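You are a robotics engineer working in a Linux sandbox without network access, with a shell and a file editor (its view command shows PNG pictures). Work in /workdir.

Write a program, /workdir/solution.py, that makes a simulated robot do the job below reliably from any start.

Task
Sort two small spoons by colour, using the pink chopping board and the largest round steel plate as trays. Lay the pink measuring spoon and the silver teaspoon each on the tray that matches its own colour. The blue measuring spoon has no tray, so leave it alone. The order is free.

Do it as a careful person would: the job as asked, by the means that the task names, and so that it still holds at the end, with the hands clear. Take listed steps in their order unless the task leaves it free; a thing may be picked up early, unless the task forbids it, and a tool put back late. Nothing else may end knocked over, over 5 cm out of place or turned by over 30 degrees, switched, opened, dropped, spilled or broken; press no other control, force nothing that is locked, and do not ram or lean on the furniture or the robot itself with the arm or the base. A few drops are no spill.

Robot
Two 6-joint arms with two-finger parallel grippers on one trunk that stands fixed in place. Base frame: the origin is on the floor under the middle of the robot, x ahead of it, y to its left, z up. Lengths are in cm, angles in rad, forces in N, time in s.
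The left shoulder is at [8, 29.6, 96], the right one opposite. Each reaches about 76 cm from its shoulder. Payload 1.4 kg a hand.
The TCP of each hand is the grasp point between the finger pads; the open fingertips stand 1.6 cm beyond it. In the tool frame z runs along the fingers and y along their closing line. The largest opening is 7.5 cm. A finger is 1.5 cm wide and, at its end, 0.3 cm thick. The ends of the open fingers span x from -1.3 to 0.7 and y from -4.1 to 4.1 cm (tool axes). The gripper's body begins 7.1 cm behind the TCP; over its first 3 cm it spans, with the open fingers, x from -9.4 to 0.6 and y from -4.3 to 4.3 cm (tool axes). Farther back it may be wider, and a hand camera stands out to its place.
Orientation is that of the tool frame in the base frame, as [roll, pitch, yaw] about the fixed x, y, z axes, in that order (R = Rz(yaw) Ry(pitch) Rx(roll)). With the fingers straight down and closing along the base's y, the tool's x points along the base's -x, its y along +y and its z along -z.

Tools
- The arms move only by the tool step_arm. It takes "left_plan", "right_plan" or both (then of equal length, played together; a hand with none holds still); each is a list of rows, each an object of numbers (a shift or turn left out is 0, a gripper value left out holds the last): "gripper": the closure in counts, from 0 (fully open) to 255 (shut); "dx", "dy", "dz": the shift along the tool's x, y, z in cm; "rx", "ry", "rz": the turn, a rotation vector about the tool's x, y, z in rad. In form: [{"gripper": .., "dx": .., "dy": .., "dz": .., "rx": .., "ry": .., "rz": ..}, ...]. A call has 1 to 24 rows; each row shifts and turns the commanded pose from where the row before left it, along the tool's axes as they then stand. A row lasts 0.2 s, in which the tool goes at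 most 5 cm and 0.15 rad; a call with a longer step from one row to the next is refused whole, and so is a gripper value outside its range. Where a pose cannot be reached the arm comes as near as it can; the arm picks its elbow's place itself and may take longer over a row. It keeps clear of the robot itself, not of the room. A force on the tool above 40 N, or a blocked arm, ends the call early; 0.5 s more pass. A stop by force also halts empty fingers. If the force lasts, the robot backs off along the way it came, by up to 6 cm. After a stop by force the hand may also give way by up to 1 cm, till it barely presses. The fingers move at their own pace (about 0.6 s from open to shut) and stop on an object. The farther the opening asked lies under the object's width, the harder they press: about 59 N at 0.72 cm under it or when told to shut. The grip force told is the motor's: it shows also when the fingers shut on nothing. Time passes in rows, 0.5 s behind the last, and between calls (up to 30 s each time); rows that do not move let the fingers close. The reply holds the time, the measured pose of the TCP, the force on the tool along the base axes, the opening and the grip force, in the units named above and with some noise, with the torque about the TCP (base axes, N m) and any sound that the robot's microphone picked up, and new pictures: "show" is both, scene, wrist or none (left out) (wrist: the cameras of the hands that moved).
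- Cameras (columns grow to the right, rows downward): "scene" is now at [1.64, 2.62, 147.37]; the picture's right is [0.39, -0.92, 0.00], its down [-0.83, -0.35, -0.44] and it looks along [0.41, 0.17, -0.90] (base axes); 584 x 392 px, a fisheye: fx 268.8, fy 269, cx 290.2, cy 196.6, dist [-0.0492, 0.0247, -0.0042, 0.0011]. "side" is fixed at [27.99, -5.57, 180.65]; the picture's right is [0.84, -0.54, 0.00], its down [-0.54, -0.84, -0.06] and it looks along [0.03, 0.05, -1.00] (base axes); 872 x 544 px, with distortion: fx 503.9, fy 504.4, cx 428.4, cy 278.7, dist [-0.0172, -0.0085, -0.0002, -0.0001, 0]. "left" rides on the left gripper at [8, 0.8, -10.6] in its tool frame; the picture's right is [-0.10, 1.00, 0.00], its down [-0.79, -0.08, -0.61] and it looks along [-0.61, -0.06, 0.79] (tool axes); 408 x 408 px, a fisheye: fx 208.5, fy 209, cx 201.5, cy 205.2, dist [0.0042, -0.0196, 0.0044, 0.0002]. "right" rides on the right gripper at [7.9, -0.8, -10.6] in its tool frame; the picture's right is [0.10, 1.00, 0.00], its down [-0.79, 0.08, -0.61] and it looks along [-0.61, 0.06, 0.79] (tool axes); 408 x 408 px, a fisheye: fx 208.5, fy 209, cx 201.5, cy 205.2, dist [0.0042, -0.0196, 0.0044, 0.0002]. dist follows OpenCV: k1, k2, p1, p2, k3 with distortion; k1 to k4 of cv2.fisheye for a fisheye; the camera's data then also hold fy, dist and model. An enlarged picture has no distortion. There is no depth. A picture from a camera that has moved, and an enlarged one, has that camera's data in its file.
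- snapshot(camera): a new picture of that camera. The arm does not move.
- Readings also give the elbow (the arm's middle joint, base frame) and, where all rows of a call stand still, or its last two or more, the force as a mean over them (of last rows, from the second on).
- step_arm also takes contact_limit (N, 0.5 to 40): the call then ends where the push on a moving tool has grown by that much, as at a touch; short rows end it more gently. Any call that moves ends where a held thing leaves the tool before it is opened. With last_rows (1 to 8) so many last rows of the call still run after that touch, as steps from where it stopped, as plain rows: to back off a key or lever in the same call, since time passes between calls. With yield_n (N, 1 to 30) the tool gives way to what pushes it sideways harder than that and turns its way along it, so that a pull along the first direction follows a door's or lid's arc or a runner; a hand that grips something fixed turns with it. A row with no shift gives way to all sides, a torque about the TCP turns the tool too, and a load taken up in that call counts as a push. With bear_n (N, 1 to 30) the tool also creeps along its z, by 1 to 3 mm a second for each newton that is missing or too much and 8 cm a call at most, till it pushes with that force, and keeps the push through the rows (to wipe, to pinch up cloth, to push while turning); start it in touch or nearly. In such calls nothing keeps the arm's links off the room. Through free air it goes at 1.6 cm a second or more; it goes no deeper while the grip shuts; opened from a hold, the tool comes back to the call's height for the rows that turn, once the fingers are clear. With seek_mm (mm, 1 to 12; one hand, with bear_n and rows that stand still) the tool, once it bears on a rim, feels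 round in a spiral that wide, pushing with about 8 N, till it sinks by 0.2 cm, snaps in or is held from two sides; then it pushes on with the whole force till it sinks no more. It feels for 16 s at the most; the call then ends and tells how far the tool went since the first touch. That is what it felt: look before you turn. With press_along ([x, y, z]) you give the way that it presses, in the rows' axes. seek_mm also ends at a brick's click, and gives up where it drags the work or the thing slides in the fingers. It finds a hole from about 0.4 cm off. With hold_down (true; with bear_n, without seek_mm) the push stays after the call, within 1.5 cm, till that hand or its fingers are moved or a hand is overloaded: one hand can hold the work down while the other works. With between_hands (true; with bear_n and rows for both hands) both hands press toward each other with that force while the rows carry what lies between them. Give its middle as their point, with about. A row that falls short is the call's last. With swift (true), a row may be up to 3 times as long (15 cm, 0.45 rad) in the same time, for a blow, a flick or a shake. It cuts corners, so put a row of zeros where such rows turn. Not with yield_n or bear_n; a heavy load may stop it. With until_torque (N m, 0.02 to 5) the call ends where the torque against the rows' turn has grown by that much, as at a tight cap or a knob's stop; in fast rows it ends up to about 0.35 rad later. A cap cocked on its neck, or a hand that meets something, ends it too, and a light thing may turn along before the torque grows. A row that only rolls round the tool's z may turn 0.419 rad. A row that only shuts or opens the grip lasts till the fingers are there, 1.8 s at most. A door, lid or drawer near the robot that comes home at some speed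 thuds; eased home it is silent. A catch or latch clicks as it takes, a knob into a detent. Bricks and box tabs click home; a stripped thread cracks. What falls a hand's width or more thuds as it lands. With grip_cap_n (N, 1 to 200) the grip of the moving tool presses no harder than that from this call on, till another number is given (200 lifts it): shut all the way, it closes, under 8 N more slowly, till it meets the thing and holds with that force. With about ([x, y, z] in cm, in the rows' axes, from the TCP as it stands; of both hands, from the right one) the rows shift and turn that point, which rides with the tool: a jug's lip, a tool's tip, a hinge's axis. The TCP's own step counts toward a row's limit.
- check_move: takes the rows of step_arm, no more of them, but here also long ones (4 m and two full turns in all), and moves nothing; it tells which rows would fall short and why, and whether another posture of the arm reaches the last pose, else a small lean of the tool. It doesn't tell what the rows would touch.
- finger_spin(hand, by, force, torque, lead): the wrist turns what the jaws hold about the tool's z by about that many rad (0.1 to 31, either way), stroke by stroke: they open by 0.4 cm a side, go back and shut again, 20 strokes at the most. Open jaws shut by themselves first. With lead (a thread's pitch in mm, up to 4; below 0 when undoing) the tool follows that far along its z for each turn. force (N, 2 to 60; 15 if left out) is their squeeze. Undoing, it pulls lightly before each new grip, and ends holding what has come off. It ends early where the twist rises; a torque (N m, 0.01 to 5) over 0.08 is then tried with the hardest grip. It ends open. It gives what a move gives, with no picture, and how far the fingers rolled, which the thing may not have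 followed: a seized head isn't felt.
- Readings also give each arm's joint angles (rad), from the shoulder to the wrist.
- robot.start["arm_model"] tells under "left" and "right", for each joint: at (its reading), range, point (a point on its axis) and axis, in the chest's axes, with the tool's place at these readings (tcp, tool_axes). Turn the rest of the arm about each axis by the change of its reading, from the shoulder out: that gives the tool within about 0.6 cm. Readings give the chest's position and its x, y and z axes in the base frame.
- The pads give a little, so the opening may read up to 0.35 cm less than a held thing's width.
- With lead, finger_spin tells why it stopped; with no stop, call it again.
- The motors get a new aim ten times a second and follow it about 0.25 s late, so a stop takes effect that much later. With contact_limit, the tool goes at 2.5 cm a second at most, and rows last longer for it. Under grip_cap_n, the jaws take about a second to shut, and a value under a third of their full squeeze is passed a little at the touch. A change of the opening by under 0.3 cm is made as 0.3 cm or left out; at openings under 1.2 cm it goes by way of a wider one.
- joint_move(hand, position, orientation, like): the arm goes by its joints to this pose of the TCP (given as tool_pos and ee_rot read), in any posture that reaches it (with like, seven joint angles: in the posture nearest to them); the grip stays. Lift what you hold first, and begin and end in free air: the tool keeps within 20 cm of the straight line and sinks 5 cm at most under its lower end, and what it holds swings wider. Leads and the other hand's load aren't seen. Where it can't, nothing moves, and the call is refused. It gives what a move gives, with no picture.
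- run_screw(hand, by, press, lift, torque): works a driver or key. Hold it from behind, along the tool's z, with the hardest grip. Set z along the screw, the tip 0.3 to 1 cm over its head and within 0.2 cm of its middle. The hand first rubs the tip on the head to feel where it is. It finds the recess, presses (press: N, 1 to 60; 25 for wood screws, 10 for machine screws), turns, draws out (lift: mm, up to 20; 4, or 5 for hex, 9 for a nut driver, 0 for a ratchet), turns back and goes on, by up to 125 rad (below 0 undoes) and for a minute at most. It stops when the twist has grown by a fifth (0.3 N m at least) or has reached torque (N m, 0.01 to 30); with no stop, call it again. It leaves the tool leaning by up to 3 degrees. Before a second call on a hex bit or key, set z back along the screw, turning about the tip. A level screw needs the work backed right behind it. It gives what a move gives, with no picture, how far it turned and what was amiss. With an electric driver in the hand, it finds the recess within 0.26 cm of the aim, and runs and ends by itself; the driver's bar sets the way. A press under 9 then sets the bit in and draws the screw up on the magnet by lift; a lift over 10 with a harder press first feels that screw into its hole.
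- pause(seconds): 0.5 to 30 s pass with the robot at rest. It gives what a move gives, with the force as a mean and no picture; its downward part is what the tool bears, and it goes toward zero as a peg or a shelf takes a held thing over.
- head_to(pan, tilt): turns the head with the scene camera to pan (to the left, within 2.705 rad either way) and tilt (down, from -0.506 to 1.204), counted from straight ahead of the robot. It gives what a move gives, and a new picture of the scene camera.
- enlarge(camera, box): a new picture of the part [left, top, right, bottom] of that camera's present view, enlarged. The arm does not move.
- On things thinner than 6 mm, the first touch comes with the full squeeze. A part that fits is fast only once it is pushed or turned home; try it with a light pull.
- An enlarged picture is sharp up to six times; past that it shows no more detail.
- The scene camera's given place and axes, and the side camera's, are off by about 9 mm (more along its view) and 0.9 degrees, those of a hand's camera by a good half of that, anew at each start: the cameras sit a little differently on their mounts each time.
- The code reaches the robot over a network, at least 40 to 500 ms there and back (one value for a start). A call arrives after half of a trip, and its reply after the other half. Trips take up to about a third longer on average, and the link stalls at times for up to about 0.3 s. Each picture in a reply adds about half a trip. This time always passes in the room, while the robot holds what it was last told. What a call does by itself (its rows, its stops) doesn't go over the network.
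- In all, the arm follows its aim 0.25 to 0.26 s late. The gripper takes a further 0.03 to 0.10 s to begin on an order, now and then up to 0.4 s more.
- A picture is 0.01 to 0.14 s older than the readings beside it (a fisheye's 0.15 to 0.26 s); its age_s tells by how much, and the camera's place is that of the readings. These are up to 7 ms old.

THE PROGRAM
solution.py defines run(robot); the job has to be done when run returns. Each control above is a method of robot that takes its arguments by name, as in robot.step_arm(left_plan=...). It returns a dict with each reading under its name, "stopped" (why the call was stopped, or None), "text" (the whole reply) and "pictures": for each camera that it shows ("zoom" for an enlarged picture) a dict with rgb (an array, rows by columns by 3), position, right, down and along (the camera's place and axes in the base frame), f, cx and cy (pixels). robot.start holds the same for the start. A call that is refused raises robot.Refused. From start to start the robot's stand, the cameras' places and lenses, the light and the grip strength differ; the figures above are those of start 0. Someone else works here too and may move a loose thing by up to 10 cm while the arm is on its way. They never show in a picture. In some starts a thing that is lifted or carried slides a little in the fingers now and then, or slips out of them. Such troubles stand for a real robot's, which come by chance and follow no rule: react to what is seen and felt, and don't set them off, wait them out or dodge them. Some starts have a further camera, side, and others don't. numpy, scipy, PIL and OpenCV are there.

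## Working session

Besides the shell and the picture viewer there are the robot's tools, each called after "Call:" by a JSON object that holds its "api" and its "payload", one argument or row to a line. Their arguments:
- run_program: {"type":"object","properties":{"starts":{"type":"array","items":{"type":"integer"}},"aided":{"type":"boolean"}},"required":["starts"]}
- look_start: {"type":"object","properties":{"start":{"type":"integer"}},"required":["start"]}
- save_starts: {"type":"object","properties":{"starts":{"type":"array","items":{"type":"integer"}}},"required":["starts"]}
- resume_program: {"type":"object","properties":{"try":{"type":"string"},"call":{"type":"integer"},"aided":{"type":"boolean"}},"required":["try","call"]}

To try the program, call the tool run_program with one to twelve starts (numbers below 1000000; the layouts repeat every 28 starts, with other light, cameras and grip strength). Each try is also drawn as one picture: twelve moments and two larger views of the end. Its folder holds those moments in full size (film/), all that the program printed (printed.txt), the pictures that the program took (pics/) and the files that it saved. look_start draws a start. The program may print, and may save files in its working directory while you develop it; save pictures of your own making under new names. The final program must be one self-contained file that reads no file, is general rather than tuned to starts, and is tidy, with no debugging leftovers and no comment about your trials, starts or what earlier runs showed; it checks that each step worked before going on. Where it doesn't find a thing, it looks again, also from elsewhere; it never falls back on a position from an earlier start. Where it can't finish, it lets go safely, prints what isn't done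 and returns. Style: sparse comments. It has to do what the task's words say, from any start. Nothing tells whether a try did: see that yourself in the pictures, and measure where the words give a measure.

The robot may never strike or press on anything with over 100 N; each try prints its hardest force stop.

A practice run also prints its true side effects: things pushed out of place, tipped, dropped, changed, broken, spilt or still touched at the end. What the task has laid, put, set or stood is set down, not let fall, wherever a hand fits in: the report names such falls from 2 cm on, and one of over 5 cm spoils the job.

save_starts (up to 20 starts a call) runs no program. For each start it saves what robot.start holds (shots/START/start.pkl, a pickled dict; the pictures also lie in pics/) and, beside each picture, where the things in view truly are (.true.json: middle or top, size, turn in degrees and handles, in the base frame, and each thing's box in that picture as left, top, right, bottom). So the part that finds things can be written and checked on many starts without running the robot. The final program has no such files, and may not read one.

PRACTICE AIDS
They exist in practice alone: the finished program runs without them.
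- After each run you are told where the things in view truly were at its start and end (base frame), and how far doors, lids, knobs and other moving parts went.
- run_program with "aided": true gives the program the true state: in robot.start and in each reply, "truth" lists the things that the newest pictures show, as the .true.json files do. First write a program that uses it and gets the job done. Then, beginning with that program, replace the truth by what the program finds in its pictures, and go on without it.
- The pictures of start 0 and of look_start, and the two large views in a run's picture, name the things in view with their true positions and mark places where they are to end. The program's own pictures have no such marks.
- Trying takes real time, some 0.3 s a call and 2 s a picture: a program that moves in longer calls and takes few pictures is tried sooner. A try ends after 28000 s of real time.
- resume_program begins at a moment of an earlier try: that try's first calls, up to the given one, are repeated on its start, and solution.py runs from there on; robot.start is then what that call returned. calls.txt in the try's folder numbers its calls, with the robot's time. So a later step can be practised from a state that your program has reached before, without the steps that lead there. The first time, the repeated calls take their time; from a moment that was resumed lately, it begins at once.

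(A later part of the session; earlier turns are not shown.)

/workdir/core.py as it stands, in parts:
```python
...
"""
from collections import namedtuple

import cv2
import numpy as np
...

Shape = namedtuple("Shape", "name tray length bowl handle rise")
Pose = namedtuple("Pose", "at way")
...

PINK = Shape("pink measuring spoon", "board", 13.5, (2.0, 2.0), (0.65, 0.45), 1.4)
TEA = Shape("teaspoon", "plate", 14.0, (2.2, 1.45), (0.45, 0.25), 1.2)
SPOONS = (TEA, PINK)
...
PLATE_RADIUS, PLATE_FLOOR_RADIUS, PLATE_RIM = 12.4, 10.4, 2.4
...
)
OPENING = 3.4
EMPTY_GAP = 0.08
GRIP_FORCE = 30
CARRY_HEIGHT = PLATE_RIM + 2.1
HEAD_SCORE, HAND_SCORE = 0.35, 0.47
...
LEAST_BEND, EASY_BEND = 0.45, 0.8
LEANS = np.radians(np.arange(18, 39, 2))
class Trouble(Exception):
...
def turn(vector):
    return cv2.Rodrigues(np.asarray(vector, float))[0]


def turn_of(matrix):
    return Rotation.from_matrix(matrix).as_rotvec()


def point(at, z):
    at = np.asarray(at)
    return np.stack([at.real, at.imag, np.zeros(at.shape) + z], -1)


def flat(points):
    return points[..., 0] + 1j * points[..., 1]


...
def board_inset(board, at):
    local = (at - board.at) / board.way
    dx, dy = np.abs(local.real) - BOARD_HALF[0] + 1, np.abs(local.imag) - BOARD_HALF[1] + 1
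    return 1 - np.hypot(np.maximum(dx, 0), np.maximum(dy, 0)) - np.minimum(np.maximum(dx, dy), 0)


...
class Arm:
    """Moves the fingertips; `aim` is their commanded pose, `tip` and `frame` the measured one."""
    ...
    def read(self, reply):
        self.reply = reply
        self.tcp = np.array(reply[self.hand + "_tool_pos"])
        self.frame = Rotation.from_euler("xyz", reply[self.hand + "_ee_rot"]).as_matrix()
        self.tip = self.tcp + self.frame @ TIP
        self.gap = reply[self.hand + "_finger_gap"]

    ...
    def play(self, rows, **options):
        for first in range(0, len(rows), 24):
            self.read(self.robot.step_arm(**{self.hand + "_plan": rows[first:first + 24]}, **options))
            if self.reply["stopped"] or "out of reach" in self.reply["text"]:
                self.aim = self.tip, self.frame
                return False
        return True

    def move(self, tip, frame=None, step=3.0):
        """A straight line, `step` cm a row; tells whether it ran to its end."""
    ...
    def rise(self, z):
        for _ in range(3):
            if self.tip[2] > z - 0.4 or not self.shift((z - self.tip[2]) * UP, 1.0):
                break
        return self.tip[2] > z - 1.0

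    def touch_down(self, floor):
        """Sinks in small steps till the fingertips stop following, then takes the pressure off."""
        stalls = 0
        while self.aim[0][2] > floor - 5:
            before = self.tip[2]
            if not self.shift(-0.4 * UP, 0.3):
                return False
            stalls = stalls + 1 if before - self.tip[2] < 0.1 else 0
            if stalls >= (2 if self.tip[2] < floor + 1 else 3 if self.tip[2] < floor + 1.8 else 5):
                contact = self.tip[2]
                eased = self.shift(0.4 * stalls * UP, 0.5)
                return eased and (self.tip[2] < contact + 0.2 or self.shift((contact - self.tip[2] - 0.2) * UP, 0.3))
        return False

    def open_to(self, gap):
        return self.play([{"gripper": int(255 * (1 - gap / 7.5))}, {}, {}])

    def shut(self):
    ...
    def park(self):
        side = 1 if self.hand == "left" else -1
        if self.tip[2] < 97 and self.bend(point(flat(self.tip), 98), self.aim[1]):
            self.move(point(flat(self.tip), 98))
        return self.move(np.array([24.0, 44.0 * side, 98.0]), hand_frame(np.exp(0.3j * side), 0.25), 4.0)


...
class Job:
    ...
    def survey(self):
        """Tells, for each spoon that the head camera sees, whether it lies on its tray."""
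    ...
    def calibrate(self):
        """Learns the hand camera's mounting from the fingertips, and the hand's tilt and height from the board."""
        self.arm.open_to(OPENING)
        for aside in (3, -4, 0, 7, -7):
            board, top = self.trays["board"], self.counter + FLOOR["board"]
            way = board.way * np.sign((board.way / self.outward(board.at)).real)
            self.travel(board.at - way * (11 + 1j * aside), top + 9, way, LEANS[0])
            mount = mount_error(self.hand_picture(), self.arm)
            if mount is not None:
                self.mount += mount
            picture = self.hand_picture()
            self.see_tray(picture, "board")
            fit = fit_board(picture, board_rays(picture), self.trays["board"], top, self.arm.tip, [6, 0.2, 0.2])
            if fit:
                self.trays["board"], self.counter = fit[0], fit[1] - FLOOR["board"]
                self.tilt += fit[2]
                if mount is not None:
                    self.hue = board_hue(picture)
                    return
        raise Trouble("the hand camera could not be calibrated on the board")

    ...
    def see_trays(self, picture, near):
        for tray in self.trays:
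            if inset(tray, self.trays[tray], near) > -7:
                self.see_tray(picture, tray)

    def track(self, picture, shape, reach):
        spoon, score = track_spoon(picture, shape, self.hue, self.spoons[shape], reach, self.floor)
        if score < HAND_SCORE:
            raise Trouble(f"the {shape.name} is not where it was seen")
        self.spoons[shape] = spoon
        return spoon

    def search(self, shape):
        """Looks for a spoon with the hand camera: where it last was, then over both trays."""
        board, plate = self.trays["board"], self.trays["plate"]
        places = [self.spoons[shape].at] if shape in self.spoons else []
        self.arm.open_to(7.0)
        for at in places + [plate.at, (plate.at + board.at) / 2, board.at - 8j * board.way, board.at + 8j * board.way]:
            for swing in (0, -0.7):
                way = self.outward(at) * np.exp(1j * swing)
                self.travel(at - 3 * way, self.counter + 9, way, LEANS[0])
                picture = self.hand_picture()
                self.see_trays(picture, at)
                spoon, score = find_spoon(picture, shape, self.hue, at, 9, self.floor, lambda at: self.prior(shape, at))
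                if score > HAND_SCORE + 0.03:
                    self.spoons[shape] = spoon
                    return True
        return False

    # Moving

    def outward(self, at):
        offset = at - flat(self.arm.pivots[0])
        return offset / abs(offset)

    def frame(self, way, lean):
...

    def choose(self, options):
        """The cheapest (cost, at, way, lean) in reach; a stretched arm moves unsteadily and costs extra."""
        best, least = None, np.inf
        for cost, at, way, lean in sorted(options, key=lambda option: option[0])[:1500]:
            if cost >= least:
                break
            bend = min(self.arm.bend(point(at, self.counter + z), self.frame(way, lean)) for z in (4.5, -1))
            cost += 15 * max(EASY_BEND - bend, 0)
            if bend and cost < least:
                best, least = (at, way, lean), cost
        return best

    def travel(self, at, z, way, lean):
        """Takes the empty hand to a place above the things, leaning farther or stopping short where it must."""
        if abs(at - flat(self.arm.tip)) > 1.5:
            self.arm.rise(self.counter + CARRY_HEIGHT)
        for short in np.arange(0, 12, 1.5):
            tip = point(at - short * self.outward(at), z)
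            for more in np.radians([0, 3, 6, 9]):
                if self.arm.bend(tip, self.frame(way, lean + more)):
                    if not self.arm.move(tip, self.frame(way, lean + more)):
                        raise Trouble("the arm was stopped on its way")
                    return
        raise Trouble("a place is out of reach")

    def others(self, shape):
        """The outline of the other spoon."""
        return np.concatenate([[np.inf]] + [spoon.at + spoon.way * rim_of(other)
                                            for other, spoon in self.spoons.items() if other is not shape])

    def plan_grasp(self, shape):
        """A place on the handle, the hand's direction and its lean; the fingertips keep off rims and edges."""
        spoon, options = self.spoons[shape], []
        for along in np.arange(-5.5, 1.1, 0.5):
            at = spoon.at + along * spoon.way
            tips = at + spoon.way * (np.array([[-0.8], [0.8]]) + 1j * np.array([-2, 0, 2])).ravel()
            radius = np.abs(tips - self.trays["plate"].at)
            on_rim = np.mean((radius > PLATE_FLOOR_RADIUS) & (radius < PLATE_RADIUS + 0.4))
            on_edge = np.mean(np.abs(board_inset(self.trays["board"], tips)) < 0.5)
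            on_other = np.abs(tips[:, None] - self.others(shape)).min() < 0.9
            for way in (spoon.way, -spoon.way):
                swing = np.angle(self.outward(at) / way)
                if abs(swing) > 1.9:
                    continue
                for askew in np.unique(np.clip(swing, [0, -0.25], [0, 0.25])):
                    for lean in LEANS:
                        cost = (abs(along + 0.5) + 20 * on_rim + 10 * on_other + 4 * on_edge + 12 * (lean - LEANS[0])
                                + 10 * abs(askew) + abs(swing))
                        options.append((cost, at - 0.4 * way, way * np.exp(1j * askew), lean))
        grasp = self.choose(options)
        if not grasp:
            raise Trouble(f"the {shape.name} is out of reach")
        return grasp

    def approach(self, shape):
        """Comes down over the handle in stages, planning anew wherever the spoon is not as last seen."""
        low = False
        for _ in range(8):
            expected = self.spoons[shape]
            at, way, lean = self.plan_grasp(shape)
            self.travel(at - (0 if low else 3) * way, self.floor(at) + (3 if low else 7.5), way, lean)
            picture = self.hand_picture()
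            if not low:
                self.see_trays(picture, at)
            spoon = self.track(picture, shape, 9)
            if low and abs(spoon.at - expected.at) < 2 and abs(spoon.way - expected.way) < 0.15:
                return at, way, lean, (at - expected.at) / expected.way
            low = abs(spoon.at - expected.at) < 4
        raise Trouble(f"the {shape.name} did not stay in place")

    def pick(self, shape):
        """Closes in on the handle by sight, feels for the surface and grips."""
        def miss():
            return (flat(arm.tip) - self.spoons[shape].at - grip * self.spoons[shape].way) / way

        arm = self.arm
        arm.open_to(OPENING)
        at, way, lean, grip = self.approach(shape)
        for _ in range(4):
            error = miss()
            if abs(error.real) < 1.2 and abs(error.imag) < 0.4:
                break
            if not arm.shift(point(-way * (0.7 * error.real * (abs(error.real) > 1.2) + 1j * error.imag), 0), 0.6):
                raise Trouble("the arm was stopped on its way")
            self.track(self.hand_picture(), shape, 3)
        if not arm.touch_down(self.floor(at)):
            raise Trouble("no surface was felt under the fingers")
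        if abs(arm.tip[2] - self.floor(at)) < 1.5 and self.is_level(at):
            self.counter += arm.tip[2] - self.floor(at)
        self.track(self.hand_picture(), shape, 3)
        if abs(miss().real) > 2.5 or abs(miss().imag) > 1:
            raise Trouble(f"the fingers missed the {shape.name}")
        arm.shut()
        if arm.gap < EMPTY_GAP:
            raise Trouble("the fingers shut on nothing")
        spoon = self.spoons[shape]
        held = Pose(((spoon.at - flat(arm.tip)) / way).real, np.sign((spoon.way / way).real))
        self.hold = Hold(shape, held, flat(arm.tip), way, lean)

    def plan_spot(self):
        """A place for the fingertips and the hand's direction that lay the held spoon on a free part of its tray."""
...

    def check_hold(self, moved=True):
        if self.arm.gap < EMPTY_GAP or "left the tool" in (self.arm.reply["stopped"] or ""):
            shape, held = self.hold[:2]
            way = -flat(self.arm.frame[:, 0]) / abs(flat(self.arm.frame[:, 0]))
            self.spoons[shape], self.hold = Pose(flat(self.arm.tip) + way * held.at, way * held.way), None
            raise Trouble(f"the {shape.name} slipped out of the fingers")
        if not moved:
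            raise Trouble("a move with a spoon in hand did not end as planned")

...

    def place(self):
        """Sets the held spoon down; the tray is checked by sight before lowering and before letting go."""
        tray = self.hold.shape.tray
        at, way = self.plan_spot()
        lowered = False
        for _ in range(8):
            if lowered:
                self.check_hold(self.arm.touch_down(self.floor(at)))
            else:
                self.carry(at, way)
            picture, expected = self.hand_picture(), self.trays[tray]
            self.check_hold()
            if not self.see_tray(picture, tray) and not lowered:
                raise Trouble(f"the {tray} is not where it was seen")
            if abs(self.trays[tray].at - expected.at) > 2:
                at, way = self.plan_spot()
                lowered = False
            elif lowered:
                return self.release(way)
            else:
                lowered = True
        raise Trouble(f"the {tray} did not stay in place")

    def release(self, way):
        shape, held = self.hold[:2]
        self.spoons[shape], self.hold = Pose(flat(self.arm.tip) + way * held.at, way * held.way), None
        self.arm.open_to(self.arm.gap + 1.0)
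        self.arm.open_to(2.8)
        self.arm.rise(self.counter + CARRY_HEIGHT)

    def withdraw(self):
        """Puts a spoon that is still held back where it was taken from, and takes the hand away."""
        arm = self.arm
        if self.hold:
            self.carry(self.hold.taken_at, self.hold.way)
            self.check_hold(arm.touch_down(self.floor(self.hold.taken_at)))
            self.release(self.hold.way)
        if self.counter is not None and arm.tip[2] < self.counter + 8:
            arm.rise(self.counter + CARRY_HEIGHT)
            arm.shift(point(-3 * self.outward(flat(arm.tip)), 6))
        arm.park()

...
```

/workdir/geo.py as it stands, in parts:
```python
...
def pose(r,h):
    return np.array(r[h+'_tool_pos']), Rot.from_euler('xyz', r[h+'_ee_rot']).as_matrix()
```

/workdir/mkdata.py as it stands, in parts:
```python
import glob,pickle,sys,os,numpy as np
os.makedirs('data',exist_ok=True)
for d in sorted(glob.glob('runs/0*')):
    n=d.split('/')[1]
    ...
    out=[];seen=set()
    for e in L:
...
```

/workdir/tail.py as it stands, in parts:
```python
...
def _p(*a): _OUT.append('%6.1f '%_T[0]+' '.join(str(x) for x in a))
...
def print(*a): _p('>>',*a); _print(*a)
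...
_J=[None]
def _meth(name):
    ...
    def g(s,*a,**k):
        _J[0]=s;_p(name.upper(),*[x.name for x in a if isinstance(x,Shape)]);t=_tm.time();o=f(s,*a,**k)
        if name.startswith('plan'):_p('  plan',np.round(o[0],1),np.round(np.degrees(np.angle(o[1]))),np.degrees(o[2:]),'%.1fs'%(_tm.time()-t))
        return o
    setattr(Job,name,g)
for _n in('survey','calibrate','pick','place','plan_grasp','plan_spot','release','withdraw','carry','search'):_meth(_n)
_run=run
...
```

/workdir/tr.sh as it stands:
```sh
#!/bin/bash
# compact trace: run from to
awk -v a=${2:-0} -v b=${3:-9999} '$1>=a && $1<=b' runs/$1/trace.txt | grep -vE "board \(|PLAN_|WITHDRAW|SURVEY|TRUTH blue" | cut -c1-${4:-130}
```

```bash
cd /workdir && for n in 25:240 26:0 27:0; do echo == $n; ./tr.sh 011_start${n%:*} ${n#*:} | grep -E "TRUTH (tea|plate|pink)|DROP|>>| l 7 .*gap (0|1|2)\.[0-9]+ " | grep -v "^   0.0" | sed -E 's/ +/ /g; s/F \[[^]]*\]//' | cut -c1-90; done
```

```text
== 25:240
 240.7 TRUTH pink [39.3, -3.8, 77.2] -55.0 20 [75.7, 78.8]
 240.7 TRUTH tea [40.1, 2.1, 77.1] -42.0 18 [76.0, 78.3]
 240.7 TRUTH plate [35.2, -3.9, 77.2] -44.0 0 [76.0, 78.4]
 278.3 #152 l 7 [39.39 2.2 77.17]  gap 0.56 30.7 
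 287.5 TRUTH pink [39.5, -3.2, 77.2] -56.0 20 [75.7, 78.8]
 287.5 TRUTH tea [34.6, -5.0, 81.4] -62.0 3 [80.4, 82.3]
 287.5 TRUTH plate [35.5, -3.1, 77.2] -45.0 0 [76.0, 78.4]
 310.5 TRUTH tea [35.0, -5.5, 77.1] -62.0 2 [76.3, 77.9]
 325.5 TRUTH pink [39.0, -3.6, 77.2] -56.0 20 [75.7, 78.8]
 325.5 TRUTH tea [34.2, -6.1, 77.1] -63.0 18 [76.0, 78.3]
 325.5 TRUTH plate [34.9, -3.6, 77.2] -45.0 0 [76.0, 78.4]
 370.6 #206 l 7 [38.12 -5.08 77.36]  gap 0.95 32.4 
 379.8 DROP pink measuring spoon (12.6+8.2j)
 390.2 TRUTH pink [46.4, 2.9, 76.9] -48.0 20 [75.3, 78.4]
 390.2 TRUTH tea [35.1, -5.8, 77.1] -62.0 13 [76.1, 78.2]
 390.2 TRUTH plate [35.4, -3.5, 77.2] -45.0 0 [76.0, 78.4]
 430.8 #239 l 7 [46.18 2.3 77.87]  gap 0.95 27.5 
 437.4 DROP pink measuring spoon (7.9+3.8j)
 447.5 TRUTH pink [46.6, 3.1, 77.0] -45.0 44 [74.8, 79.1]
 447.5 TRUTH tea [32.9, -9.5, 77.1] -62.0 13 [76.1, 78.2]
 447.5 TRUTH plate [33.6, -7.1, 77.2] -44.0 0 [76.0, 78.4]
 488.0 #270 l 7 [46.39 2.37 77.86]  gap 0.0 19.7 
 488.0 >> trouble the fingers shut on nothing
 540.6 #298 l 7 [46.3 2.45 77.7 ]  gap 0.0 29.3 
 540.6 >> trouble the fingers shut on nothing
 593.1 #326 l 7 [46.35 2.68 77.56]  gap 0.0 28.8 
 593.1 >> trouble the fingers shut on nothing
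 604.3 >> Done: both spoons lie on their trays.
== 26:0
 40.4 #28 l 7 [56.56 14.62 77.2 ]  gap 0.55 31.6 
 47.4 DROP teaspoon (12.3+7.9j)
 56.2 TRUTH tea [48.6, 5.2, 77.9] -55.0 0 [77.2, 78.6]
 87.5 #60 l 7 [48.04 5.4 77.22]  gap 0.53 30.9 
 91.3 DROP teaspoon (12.1+7.4j)
 100.0 TRUTH tea [46.9, 3.5, 77.3] -68.0 20 [75.3, 79.3]
 127.6 TRUTH pink [40.9, -3.1, 77.2] -47.0 20 [75.7, 78.8]
 127.6 TRUTH plate [35.7, -2.9, 77.2] -47.0 0 [76.0, 78.4]
 131.0 #87 l 7 [47.2 2.81 78.15]  gap 0.45 31.2 
 136.0 >> trouble the teaspoon slipped out of the fingers
 142.9 TRUTH pink [40.1, 1.5, 76.8] -34.0 171 [74.9, 78.7]
 142.9 TRUTH tea [47.7, 3.4, 77.3] -64.0 20 [75.3, 79.3]
 173.1 #114 l 7 [47.07 4.58 78.05]  gap 0.0 32.2 
 173.1 >> trouble the fingers shut on nothing
 182.7 TRUTH pink [41.0, 1.8, 76.8] -36.0 171 [74.9, 78.7]
 182.7 TRUTH plate [36.5, -2.5, 77.2] -36.0 0 [76.0, 78.4]
 212.3 #139 l 7 [46.91 3.15 77.28]  gap 0.92 30.7 
 221.2 TRUTH pink [19.1, -12.7, 71.6] -56.0 157 [69.7, 73.5]
 221.2 TRUTH tea [46.9, 3.5, 77.3] -63.0 12 [75.5, 79.1]
 221.2 TRUTH plate [25.2, -9.0, 75.5] -34.0 27 [67.8, 83.3]
 221.2 >> trouble the plate is not where it was seen
 252.7 TRUTH pink [27.2, -4.6, 76.8] -68.0 171 [74.9, 78.7]
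 252.7 TRUTH tea [48.3, 3.8, 77.3] -75.0 15 [75.4, 79.2]
 252.7 TRUTH plate [35.0, -2.1, 77.2] -48.0 0 [76.0, 78.4]
 284.7 #192 l 7 [48.01 5.62 77.25]  gap 0.18 32.6 
 292.8 TRUTH tea [35.8, -1.1, 81.0] -68.0 87 [79.4, 82.7]
 310.9 TRUTH pink [27.4, -4.8, 76.8] -68.0 171 [74.9, 78.7]
 310.9 TRUTH tea [36.6, -2.0, 77.4] -68.0 85 [75.4, 79.5]
 323.4 TRUTH tea [36.2, -2.1, 77.1] -80.0 13 [76.1, 78.2]
 357.2 TRUTH pink [27.5, -4.9, 76.8] -68.0 171 [74.9, 78.7]
 360.6 #248 l 7 [26.94 -5.06 76.67]  gap 0.91 27.1 
 367.8 DROP pink measuring spoon (5.6+1.6j)
 376.9 TRUTH pink [41.0, -0.6, 76.8] -57.0 171 [74.9, 78.7]
 376.9 TRUTH tea [36.0, -2.1, 77.1] -80.0 13 [76.1, 78.2]
 376.9 TRUTH plate [34.7, -2.3, 77.2] -48.0 0 [76.0, 78.4]
 408.5 #280 l 7 [40.44 -0.86 76.5 ]  gap 0.9 26.7 
 413.8 DROP pink measuring spoon (11-0j)
 422.7 TRUTH pink [46.0, -4.8, 78.9] 3.0 26 [75.1, 82.8]
 422.7 TRUTH tea [36.5, -2.0, 77.1] -80.0 13 [76.1, 78.2]
 422.7 TRUTH plate [35.2, -2.2, 77.2] -47.0 0 [76.0, 78.4]
 453.7 >> trouble the fingers missed the pink measuring spoon
 462.4 TRUTH pink [45.8, -4.6, 78.8] -3.0 23 [75.2, 82.3]
 462.4 TRUTH tea [35.7, -1.8, 77.1] -79.0 13 [76.1, 78.2]
 462.4 TRUTH plate [34.5, -2.0, 77.2] -46.0 0 [76.0, 78.4]
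 494.7 #337 l 7 [47.88 -5.07 76.19]  gap 2.86 27.4 
 496.9 >> trouble the pink measuring spoon slipped out of the fingers
 505.5 TRUTH pink [23.1, 44.1, 99.7] 20.0 35 [95.1, 104.3]
 505.5 TRUTH tea [35.4, -1.8, 77.1] -79.0 13 [76.1, 78.2]
 505.5 TRUTH plate [34.1, -2.0, 77.2] -46.0 0 [76.0, 78.4]
 515.5 TRUTH pink [28.6, 45.0, 0.9] -179.0 20 [-0.7, 2.4]
 540.7 >> trouble no surface was felt under the fingers
 549.1 >> Done: both spoons lie on their trays.
== 27:0
 31.8 TRUTH tea [52.1, 11.1, 77.9] -52.0 13 [76.9, 79.0]
 59.1 #32 l 7 [51.96 11.49 77.19]  gap 0.49 32.7 
 68.3 DROP teaspoon (5.1+5j)
 78.4 TRUTH tea [40.6, 2.5, 77.1] -54.0 18 [76.0, 78.3]
 113.1 TRUTH tea [40.8, 2.3, 77.1] -54.0 18 [76.0, 78.3]
 116.9 #63 l 7 [38.54 5.36 76.37]  gap 0.7 33.7 
 124.4 DROP teaspoon (8.9+10j)
 134.6 TRUTH pink [40.5, -2.4, 77.2] -45.0 20 [75.7, 78.8]
 134.6 TRUTH tea [48.5, 3.3, 77.3] -81.0 7 [75.7, 78.9]
 134.6 TRUTH plate [35.3, -2.4, 77.2] -45.0 0 [76.0, 78.4]
 174.1 #93 l 7 [48.21 6.55 77.19]  gap 0.63 34.7 
 180.8 DROP teaspoon (10.1+6.1j)
 190.5 TRUTH pink [40.2, -2.3, 77.2] -44.0 20 [75.7, 78.8]
 190.5 TRUTH tea [47.2, 2.2, 77.3] -60.0 18 [75.4, 79.2]
 190.5 TRUTH plate [34.9, -2.3, 77.2] -44.0 0 [76.0, 78.4]
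 227.2 #120 l 7 [46.84 2.84 78.14]  gap 0.45 32.0 
 233.1 DROP teaspoon (9.7+8.4j)
 243.4 TRUTH pink [38.2, -0.4, 77.2] -42.0 20 [75.7, 78.8]
 243.4 TRUTH tea [47.6, 2.4, 77.3] -64.0 7 [75.8, 78.8]
 243.4 TRUTH plate [33.8, -0.3, 77.2] -41.0 0 [76.0, 78.4]
 281.0 #148 l 7 [47.59 3.15 77.25]  gap 0.53 28.9 
 293.4 TRUTH tea [30.7, -1.9, 80.6] -72.0 21 [78.4, 82.8]
 315.6 TRUTH tea [30.9, -2.4, 77.2] -72.0 26 [75.9, 78.5]
 377.3 #203 l 7 [37.62 0.03 76.49]  gap 0.91 33.6 
 385.4 DROP pink measuring spoon (12.4+6.7j)
 395.8 TRUTH pink [46.9, 4.0, 77.4] -66.0 7 [75.7, 79.2]
 395.8 TRUTH tea [30.4, -2.8, 77.1] -73.0 0 [76.4, 77.8]
 395.8 TRUTH plate [33.4, -0.7, 77.2] -42.0 0 [76.0, 78.4]
 432.3 #231 l 7 [46.26 4.11 78.41]  gap 0.0 0.0 
 432.3 >> trouble the fingers shut on nothing
 443.8 TRUTH tea [31.6, -2.2, 77.1] -75.0 13 [76.1, 78.2]
 443.8 TRUTH plate [34.7, -0.2, 77.2] -44.0 0 [76.0, 78.4]
 486.8 #257 l 7 [46.44 3.97 77.55]  gap 1.08 26.2 
 498.9 TRUTH pink [47.3, 4.0, 77.4] -70.0 7 [75.7, 79.2]
 498.9 TRUTH tea [39.1, 10.5, 78.2] -75.0 26 [76.8, 79.5]
 498.9 TRUTH plate [43.2, 12.7, 78.9] -43.0 8 [75.4, 82.3]
 525.2 TRUTH tea [39.4, 10.8, 79.0] -78.0 15 [78.0, 80.1]
 525.2 TRUTH plate [43.6, 12.8, 78.9] -47.0 3 [77.0, 80.8]
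 538.9 TRUTH tea [39.2, 10.8, 78.4] -78.0 20 [76.8, 79.9]
 538.9 TRUTH plate [43.4, 12.8, 78.6] -46.0 4 [76.4, 80.7]
 576.1 TRUTH tea [39.3, 10.7, 78.7] -77.0 18 [77.5, 79.9]
 579.9 #309 l 7 [47.46 4.77 78.08]  gap 0.07 0.1 
 579.9 >> trouble the fingers shut on nothing
 592.0 TRUTH tea [39.4, 10.6, 78.4] -76.0 20 [76.9, 79.9]
 627.8 TRUTH tea [39.5, 10.5, 78.7] -75.0 18 [77.5, 79.9]
 631.7 #335 l 7 [47.39 5.21 78.11]  gap 0.0 40.3 
 631.7 >> trouble the fingers shut on nothing
 643.8 TRUTH tea [39.1, 10.6, 78.4] -75.0 20 [76.8, 79.9]
 643.8 >> Done: both spoons lie on their trays.
```

```bash
cd /workdir && python - <<'E'
s=open('core.py').read()
def rep(a,b):
    global s
    assert s.count(a)==1,(s.count(a),a)
    s=s.replace(a,b)
def between(a,b,new):
    global s
    i=s.index(a);j=s.index(b,i);s=s[:i]+new+s[j:]
rep('"name tray length bowl handle rise"','"name tray length bowl handle rise widest_grip"')
rep('(0.65, 0.45), 1.4)','(0.65, 0.45), 1.4, 1.5)')
rep('(0.45, 0.25), 1.2)','(0.45, 0.25), 1.2, 0.9)')
rep('OPENING = 3.4\n','WIDE, NARROW = 3.4, 2.3\n')
rep('self.arm.open_to(OPENING)','self.arm.open_to(WIDE)')
rep('        arm.open_to(OPENING)\n','')
rep('while self.aim[0][2] > floor - 5:','while self.aim[0][2] > floor - 5 and self.tip[2] > floor - 2.2:')
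rep('''        return self.play([{"gripper": int(255 * (1 - gap / 7.5))}, {}, {}])
''','''        if abs(gap - self.gap) > 0.3:
            self.play([{"gripper": int(255 * (1 - min(gap / 7.5, 1)))}, {}, {}])
''')
between('    def choose(self, options):','    def travel(','''    def choose(self, options):
        """The cheapest (cost, at, way, lean, ...) in reach; a stretched arm moves unsteadily and costs extra."""
        best, least = None, np.inf
        for cost, at, way, lean, *rest in sorted(options, key=lambda option: option[0])[:1500]:
            if cost >= least:
                break
            bend = min(self.arm.bend(point(at, self.counter + z), self.frame(way, lean)) for z in (4.5, -1))
            cost += 15 * max(EASY_BEND - bend, 0)
            if bend and cost < least:
                best, least = (at, way, lean, *rest), cost
        return best

''')
between('    def plan_grasp(self, shape):','        grasp = self.choose(options)','''    def grasp_cost(self, shape, at, way, opening):
        """Rates what the fingers sweep as they shut; they must keep off the plate's wall, which moves the plate."""
        sweep = at + way * (np.array([[-0.6], [0.5], [1.6]]) + 1j * np.linspace(-1, 1, 9) * (opening / 2 + 0.4)).ravel()
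        radius = np.abs(sweep - self.trays["plate"].at)
        room = np.maximum(PLATE_FLOOR_RADIUS - radius, radius - PLATE_RADIUS - 0.3).min()
        on_edge = np.mean(np.abs(board_inset(self.trays["board"], sweep)) < 0.5)
        on_other = np.mean(np.abs(sweep[:, None] - self.others(shape)).min(1) < 0.6)
        return np.inf if room < 0 else 4 * max(1.2 - room, 0) + 4 * on_edge + 25 * on_other + 1.5 * (opening < WIDE)

    def plan_grasp(self, shape):
        """A place on the handle, and the hand's direction, lean and opening."""
        spoon, options = self.spoons[shape], []
        for along, way, opening in product(np.arange(-5.5, 1.6, 0.5), (spoon.way, -spoon.way), (WIDE, NARROW)):
            at = spoon.at + along * spoon.way - 0.4 * way
            swing = np.angle(self.outward(at) / way)
            if abs(swing) > 1.9:
                continue
            for askew in np.unique(np.clip(swing, [0, -0.25], [0, 0.25])):
                hand = way * np.exp(1j * askew)
                cost = self.grasp_cost(shape, at, hand, opening) + abs(along + 0.5) + 10 * abs(askew) + abs(swing)
                options += [(cost + 12 * (lean - LEANS[0]), at, hand, lean, opening) for lean in LEANS]
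''')
rep('raise Trouble(f"the {shape.name} is out of reach")','raise Trouble(f"the fingers cannot get at the {shape.name}")')
rep('from collections import namedtuple\n','from collections import namedtuple\nfrom itertools import product\n')
rep('''            at, way, lean = self.plan_grasp(shape)
            self.travel(at - (0 if low''','''            at, way, lean, opening = self.plan_grasp(shape)
            self.arm.open_to(opening)
            self.travel(at - (0 if low''')
rep('''            if not low:
                self.see_trays(picture, at)
            spoon = self.track(picture, shape, 9)
            if low and abs(spoon.at - expected.at) < 2 and abs(spoon.way - expected.way) < 0.15:
                return at, way, lean, (at - expected.at) / expected.way
            low = abs(spoon.at - expected.at) < 4
''','''            self.see_trays(picture, at)
            spoon = self.track(picture, shape, 9)
            grip = (at - expected.at) / expected.way
            if (low and abs(spoon.at - expected.at) < 2 and abs(spoon.way - expected.way) < 0.15
                    and self.grasp_cost(shape, spoon.at + grip * spoon.way, way, opening) < np.inf):
                return at, way, lean, grip
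            low = abs(spoon.at - expected.at) < 4
''')
rep('''        if arm.gap < EMPTY_GAP:
            raise Trouble("the fingers shut on nothing")
''','''        if not EMPTY_GAP < arm.gap < shape.widest_grip:
            self.let_go()
            raise Trouble(f"the fingers did not shut on the handle of the {shape.name}")
''')
between('    def check_hold(self','    def place(self):','''    def held_pose(self):
        way = -flat(self.arm.frame[:, 0]) / abs(flat(self.arm.frame[:, 0]))
        return Pose(flat(self.arm.tip) + way * self.hold.pose.at, way * self.hold.pose.way)

    def let_go(self):
        if self.hold:
            self.spoons[self.hold.shape], self.hold = self.held_pose(), None
        self.arm.open_to(self.arm.gap + 1.0)
        self.arm.open_to(max(self.arm.gap, NARROW))
        self.arm.rise(self.counter + CARRY_HEIGHT)

    def check_hold(self, moved=True):
        if not moved:
            self.arm.play([{}] * 3)
        if self.arm.gap < EMPTY_GAP:
            name = self.hold.shape.name
            self.let_go()
            raise Trouble(f"the {name} slipped out of the fingers")
        if not moved:
            raise Trouble("a move with a spoon in hand did not end as planned")

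    def crossing(self, start, end):
        """Waypoints that take a spoon end first over the plate's rim; sideways it could fall in behind the rim."""
        plate, (shape, held, _, way, lean) = self.trays["plate"], self.hold
        path = np.linspace(start, end, 40)
        path = path[np.abs(np.abs(path - plate.at) - PLATE_RADIUS) < 5]
        if len(path) == 0 or abs(path[-1] - path[0]) < 3:
            return []
        across = (path.mean() - plate.at) / abs(path.mean() - plate.at)
        ways = [(abs(askew), sign * across * np.exp(1j * askew)) for sign in (1, -1) for askew in np.arange(-4, 5) / 5]
        for _, way in sorted(ways, key=lambda item: 4 * item[0] ** 2 + abs(np.angle(item[1] / self.outward(start)))):
            if all(self.arm.bend(point(at, self.counter + CARRY_HEIGHT), self.frame(way, lean)) for at in path[[0, -1]]):
                return [(path[0], way), (path[-1], way)]
        return []

    def carry(self, end, end_way):
        """Carries the spoon just high enough to clear the plate's rim."""
        arm, z = self.arm, self.counter + CARRY_HEIGHT
        self.check_hold(arm.rise(z))
        for at, way in self.crossing(flat(arm.aim[0]), end) + [(end, end_way)]:
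            start, frame = flat(arm.aim[0]), arm.aim[1]
            spin = turn_of(frame.T @ self.frame(way, self.hold.lean))
            count = int(max(abs(at - start) / 4, np.linalg.norm(spin) / 0.4)) + 1
            for part in np.arange(1, count + 1) / count:
                sag = z - arm.tip[2]
                height = arm.aim[0][2] + np.clip(0.7 * sag, -0.6, 0.8) * (abs(sag) > 0.3)
                self.check_hold(arm.move(point(start + part * (at - start), height), frame @ turn(part * spin), 1.5))

''')
rep('''                return self.release(way)
''','''                return self.let_go()
''')
between('    def release(self, way):','    def withdraw(self):','')
rep('            self.release(self.hold.way)\n','            self.let_go()\n')
open('core.py','w').write(s)
t=open('tail.py').read()
t=t.replace("'release'","'let_go'").replace("np.degrees(o[2:])","np.degrees(o[2:3]),o[3:]")
t=t.replace("'carry','search'","'carry','search','crossing'").replace("        return o\n    setattr","        if name=='crossing':_p('  cross',[(np.round(a,1),round(np.degrees(np.angle(w)))) for a,w in o])\n        return o\n    setattr")
open('tail.py','w').write(t)
E
cat > tail_drop.py <<'E'

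_RNG=np.random.default_rng(int(_tm.time()*1000)%100000)
def _truth(shape):
    t=_TH['pink' if shape is PINK else 'tea'];return Pose(complex(*t['centre'][:2]),np.exp(1j*np.radians(t['yaw'])))
def _bad(p,t):
    d=(p.at-t.at)/t.way;return abs(d.real)>4 or abs(d.imag)>3 or abs(np.angle(p.way/t.way))>0.2
_TS=track_spoon
def track_spoon(pic,shape,*a):
    o=_TS(pic,shape,*a);t=_truth(shape)
    if _bad(o[0],t):
        _p('ORACLE track wrong');return t,1
    if o[1]<HAND_SCORE:
        _p('ORACLE track weak');return o[0],1
    return o
def _survey(s):
    try: placed=s.survey()
    except Trouble as t: print(t);placed={}
    for sh in SPOONS:
        if sh not in placed or _bad(s.spoons[sh],_truth(sh)):
            _p('ORACLE survey',sh.name);s.spoons[sh]=_truth(sh)
_DROP=[None]
_MV=Arm.move
def _move(a,tip,frame=None,step=3.0):
    s=_J[0]
    if s and s.hold and _DROP[0] and step==1.5:
        r0,r1=(abs(flat(p)-s.trays['plate'].at) for p in (a.aim[0],tip))
        if (r0-_DROP[0])*(r1-_DROP[0])<0:
            f=(r0-_DROP[0])/(r0-r1);_DROP[0]=None
            _MV(a,a.aim[0]+f*(tip-a.aim[0]),a.aim[1]@turn(f*turn_of(a.aim[1].T@frame)),step)
            _p('DROP',s.hold.shape.name,'r %.1f'%abs(flat(a.tip)-s.trays['plate'].at))
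            a.open_to(1.9);s.let_go();raise Trouble('dropped')
    return _MV(a,tip,frame,step)
Arm.move=_move
def _drops(s,shape,n):
    for i in range(n):
        for k in range(4):
            try:
                s.withdraw();_survey(s)
                if s.hue is None:s.calibrate()
                r=abs(s.spoons[shape].at-s.trays['plate'].at)
                s.pick(shape)
                if k==0:
                    _DROP[0]=_RNG.uniform(5.5,18)
                    if r<12: 
                        _TT=shape.tray
                        s.hold=s.hold._replace(shape=shape._replace(tray='board'));own=s.spoons.pop(shape)
                        try: at,way=s.plan_spot()
                        finally: s.hold=s.hold._replace(shape=shape);s.spoons[shape]=own
                    else:
                        s.hold=s.hold._replace(shape=shape._replace(tray='plate'));own=s.spoons.pop(shape)
                        try: at,way=s.plan_spot()
                        finally: s.hold=s.hold._replace(shape=shape);s.spoons[shape]=own
                    s.carry(at,way);_DROP[0]=None
                s.place();break
            except Trouble as t: print('trouble',t);_DROP[0]=None
def _sort(s):
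    Arm(s.robot,'right').park()
    _drops(s,TEA,2);_drops(s,PINK,2)
    s.withdraw();_survey(s)
    return []
Job.sort=_sort
E
cat core.py tail.py tail_drop.py > solution.py && python -c "import solution" && python mkdata.py >/dev/null
```

```text
(no output)
```

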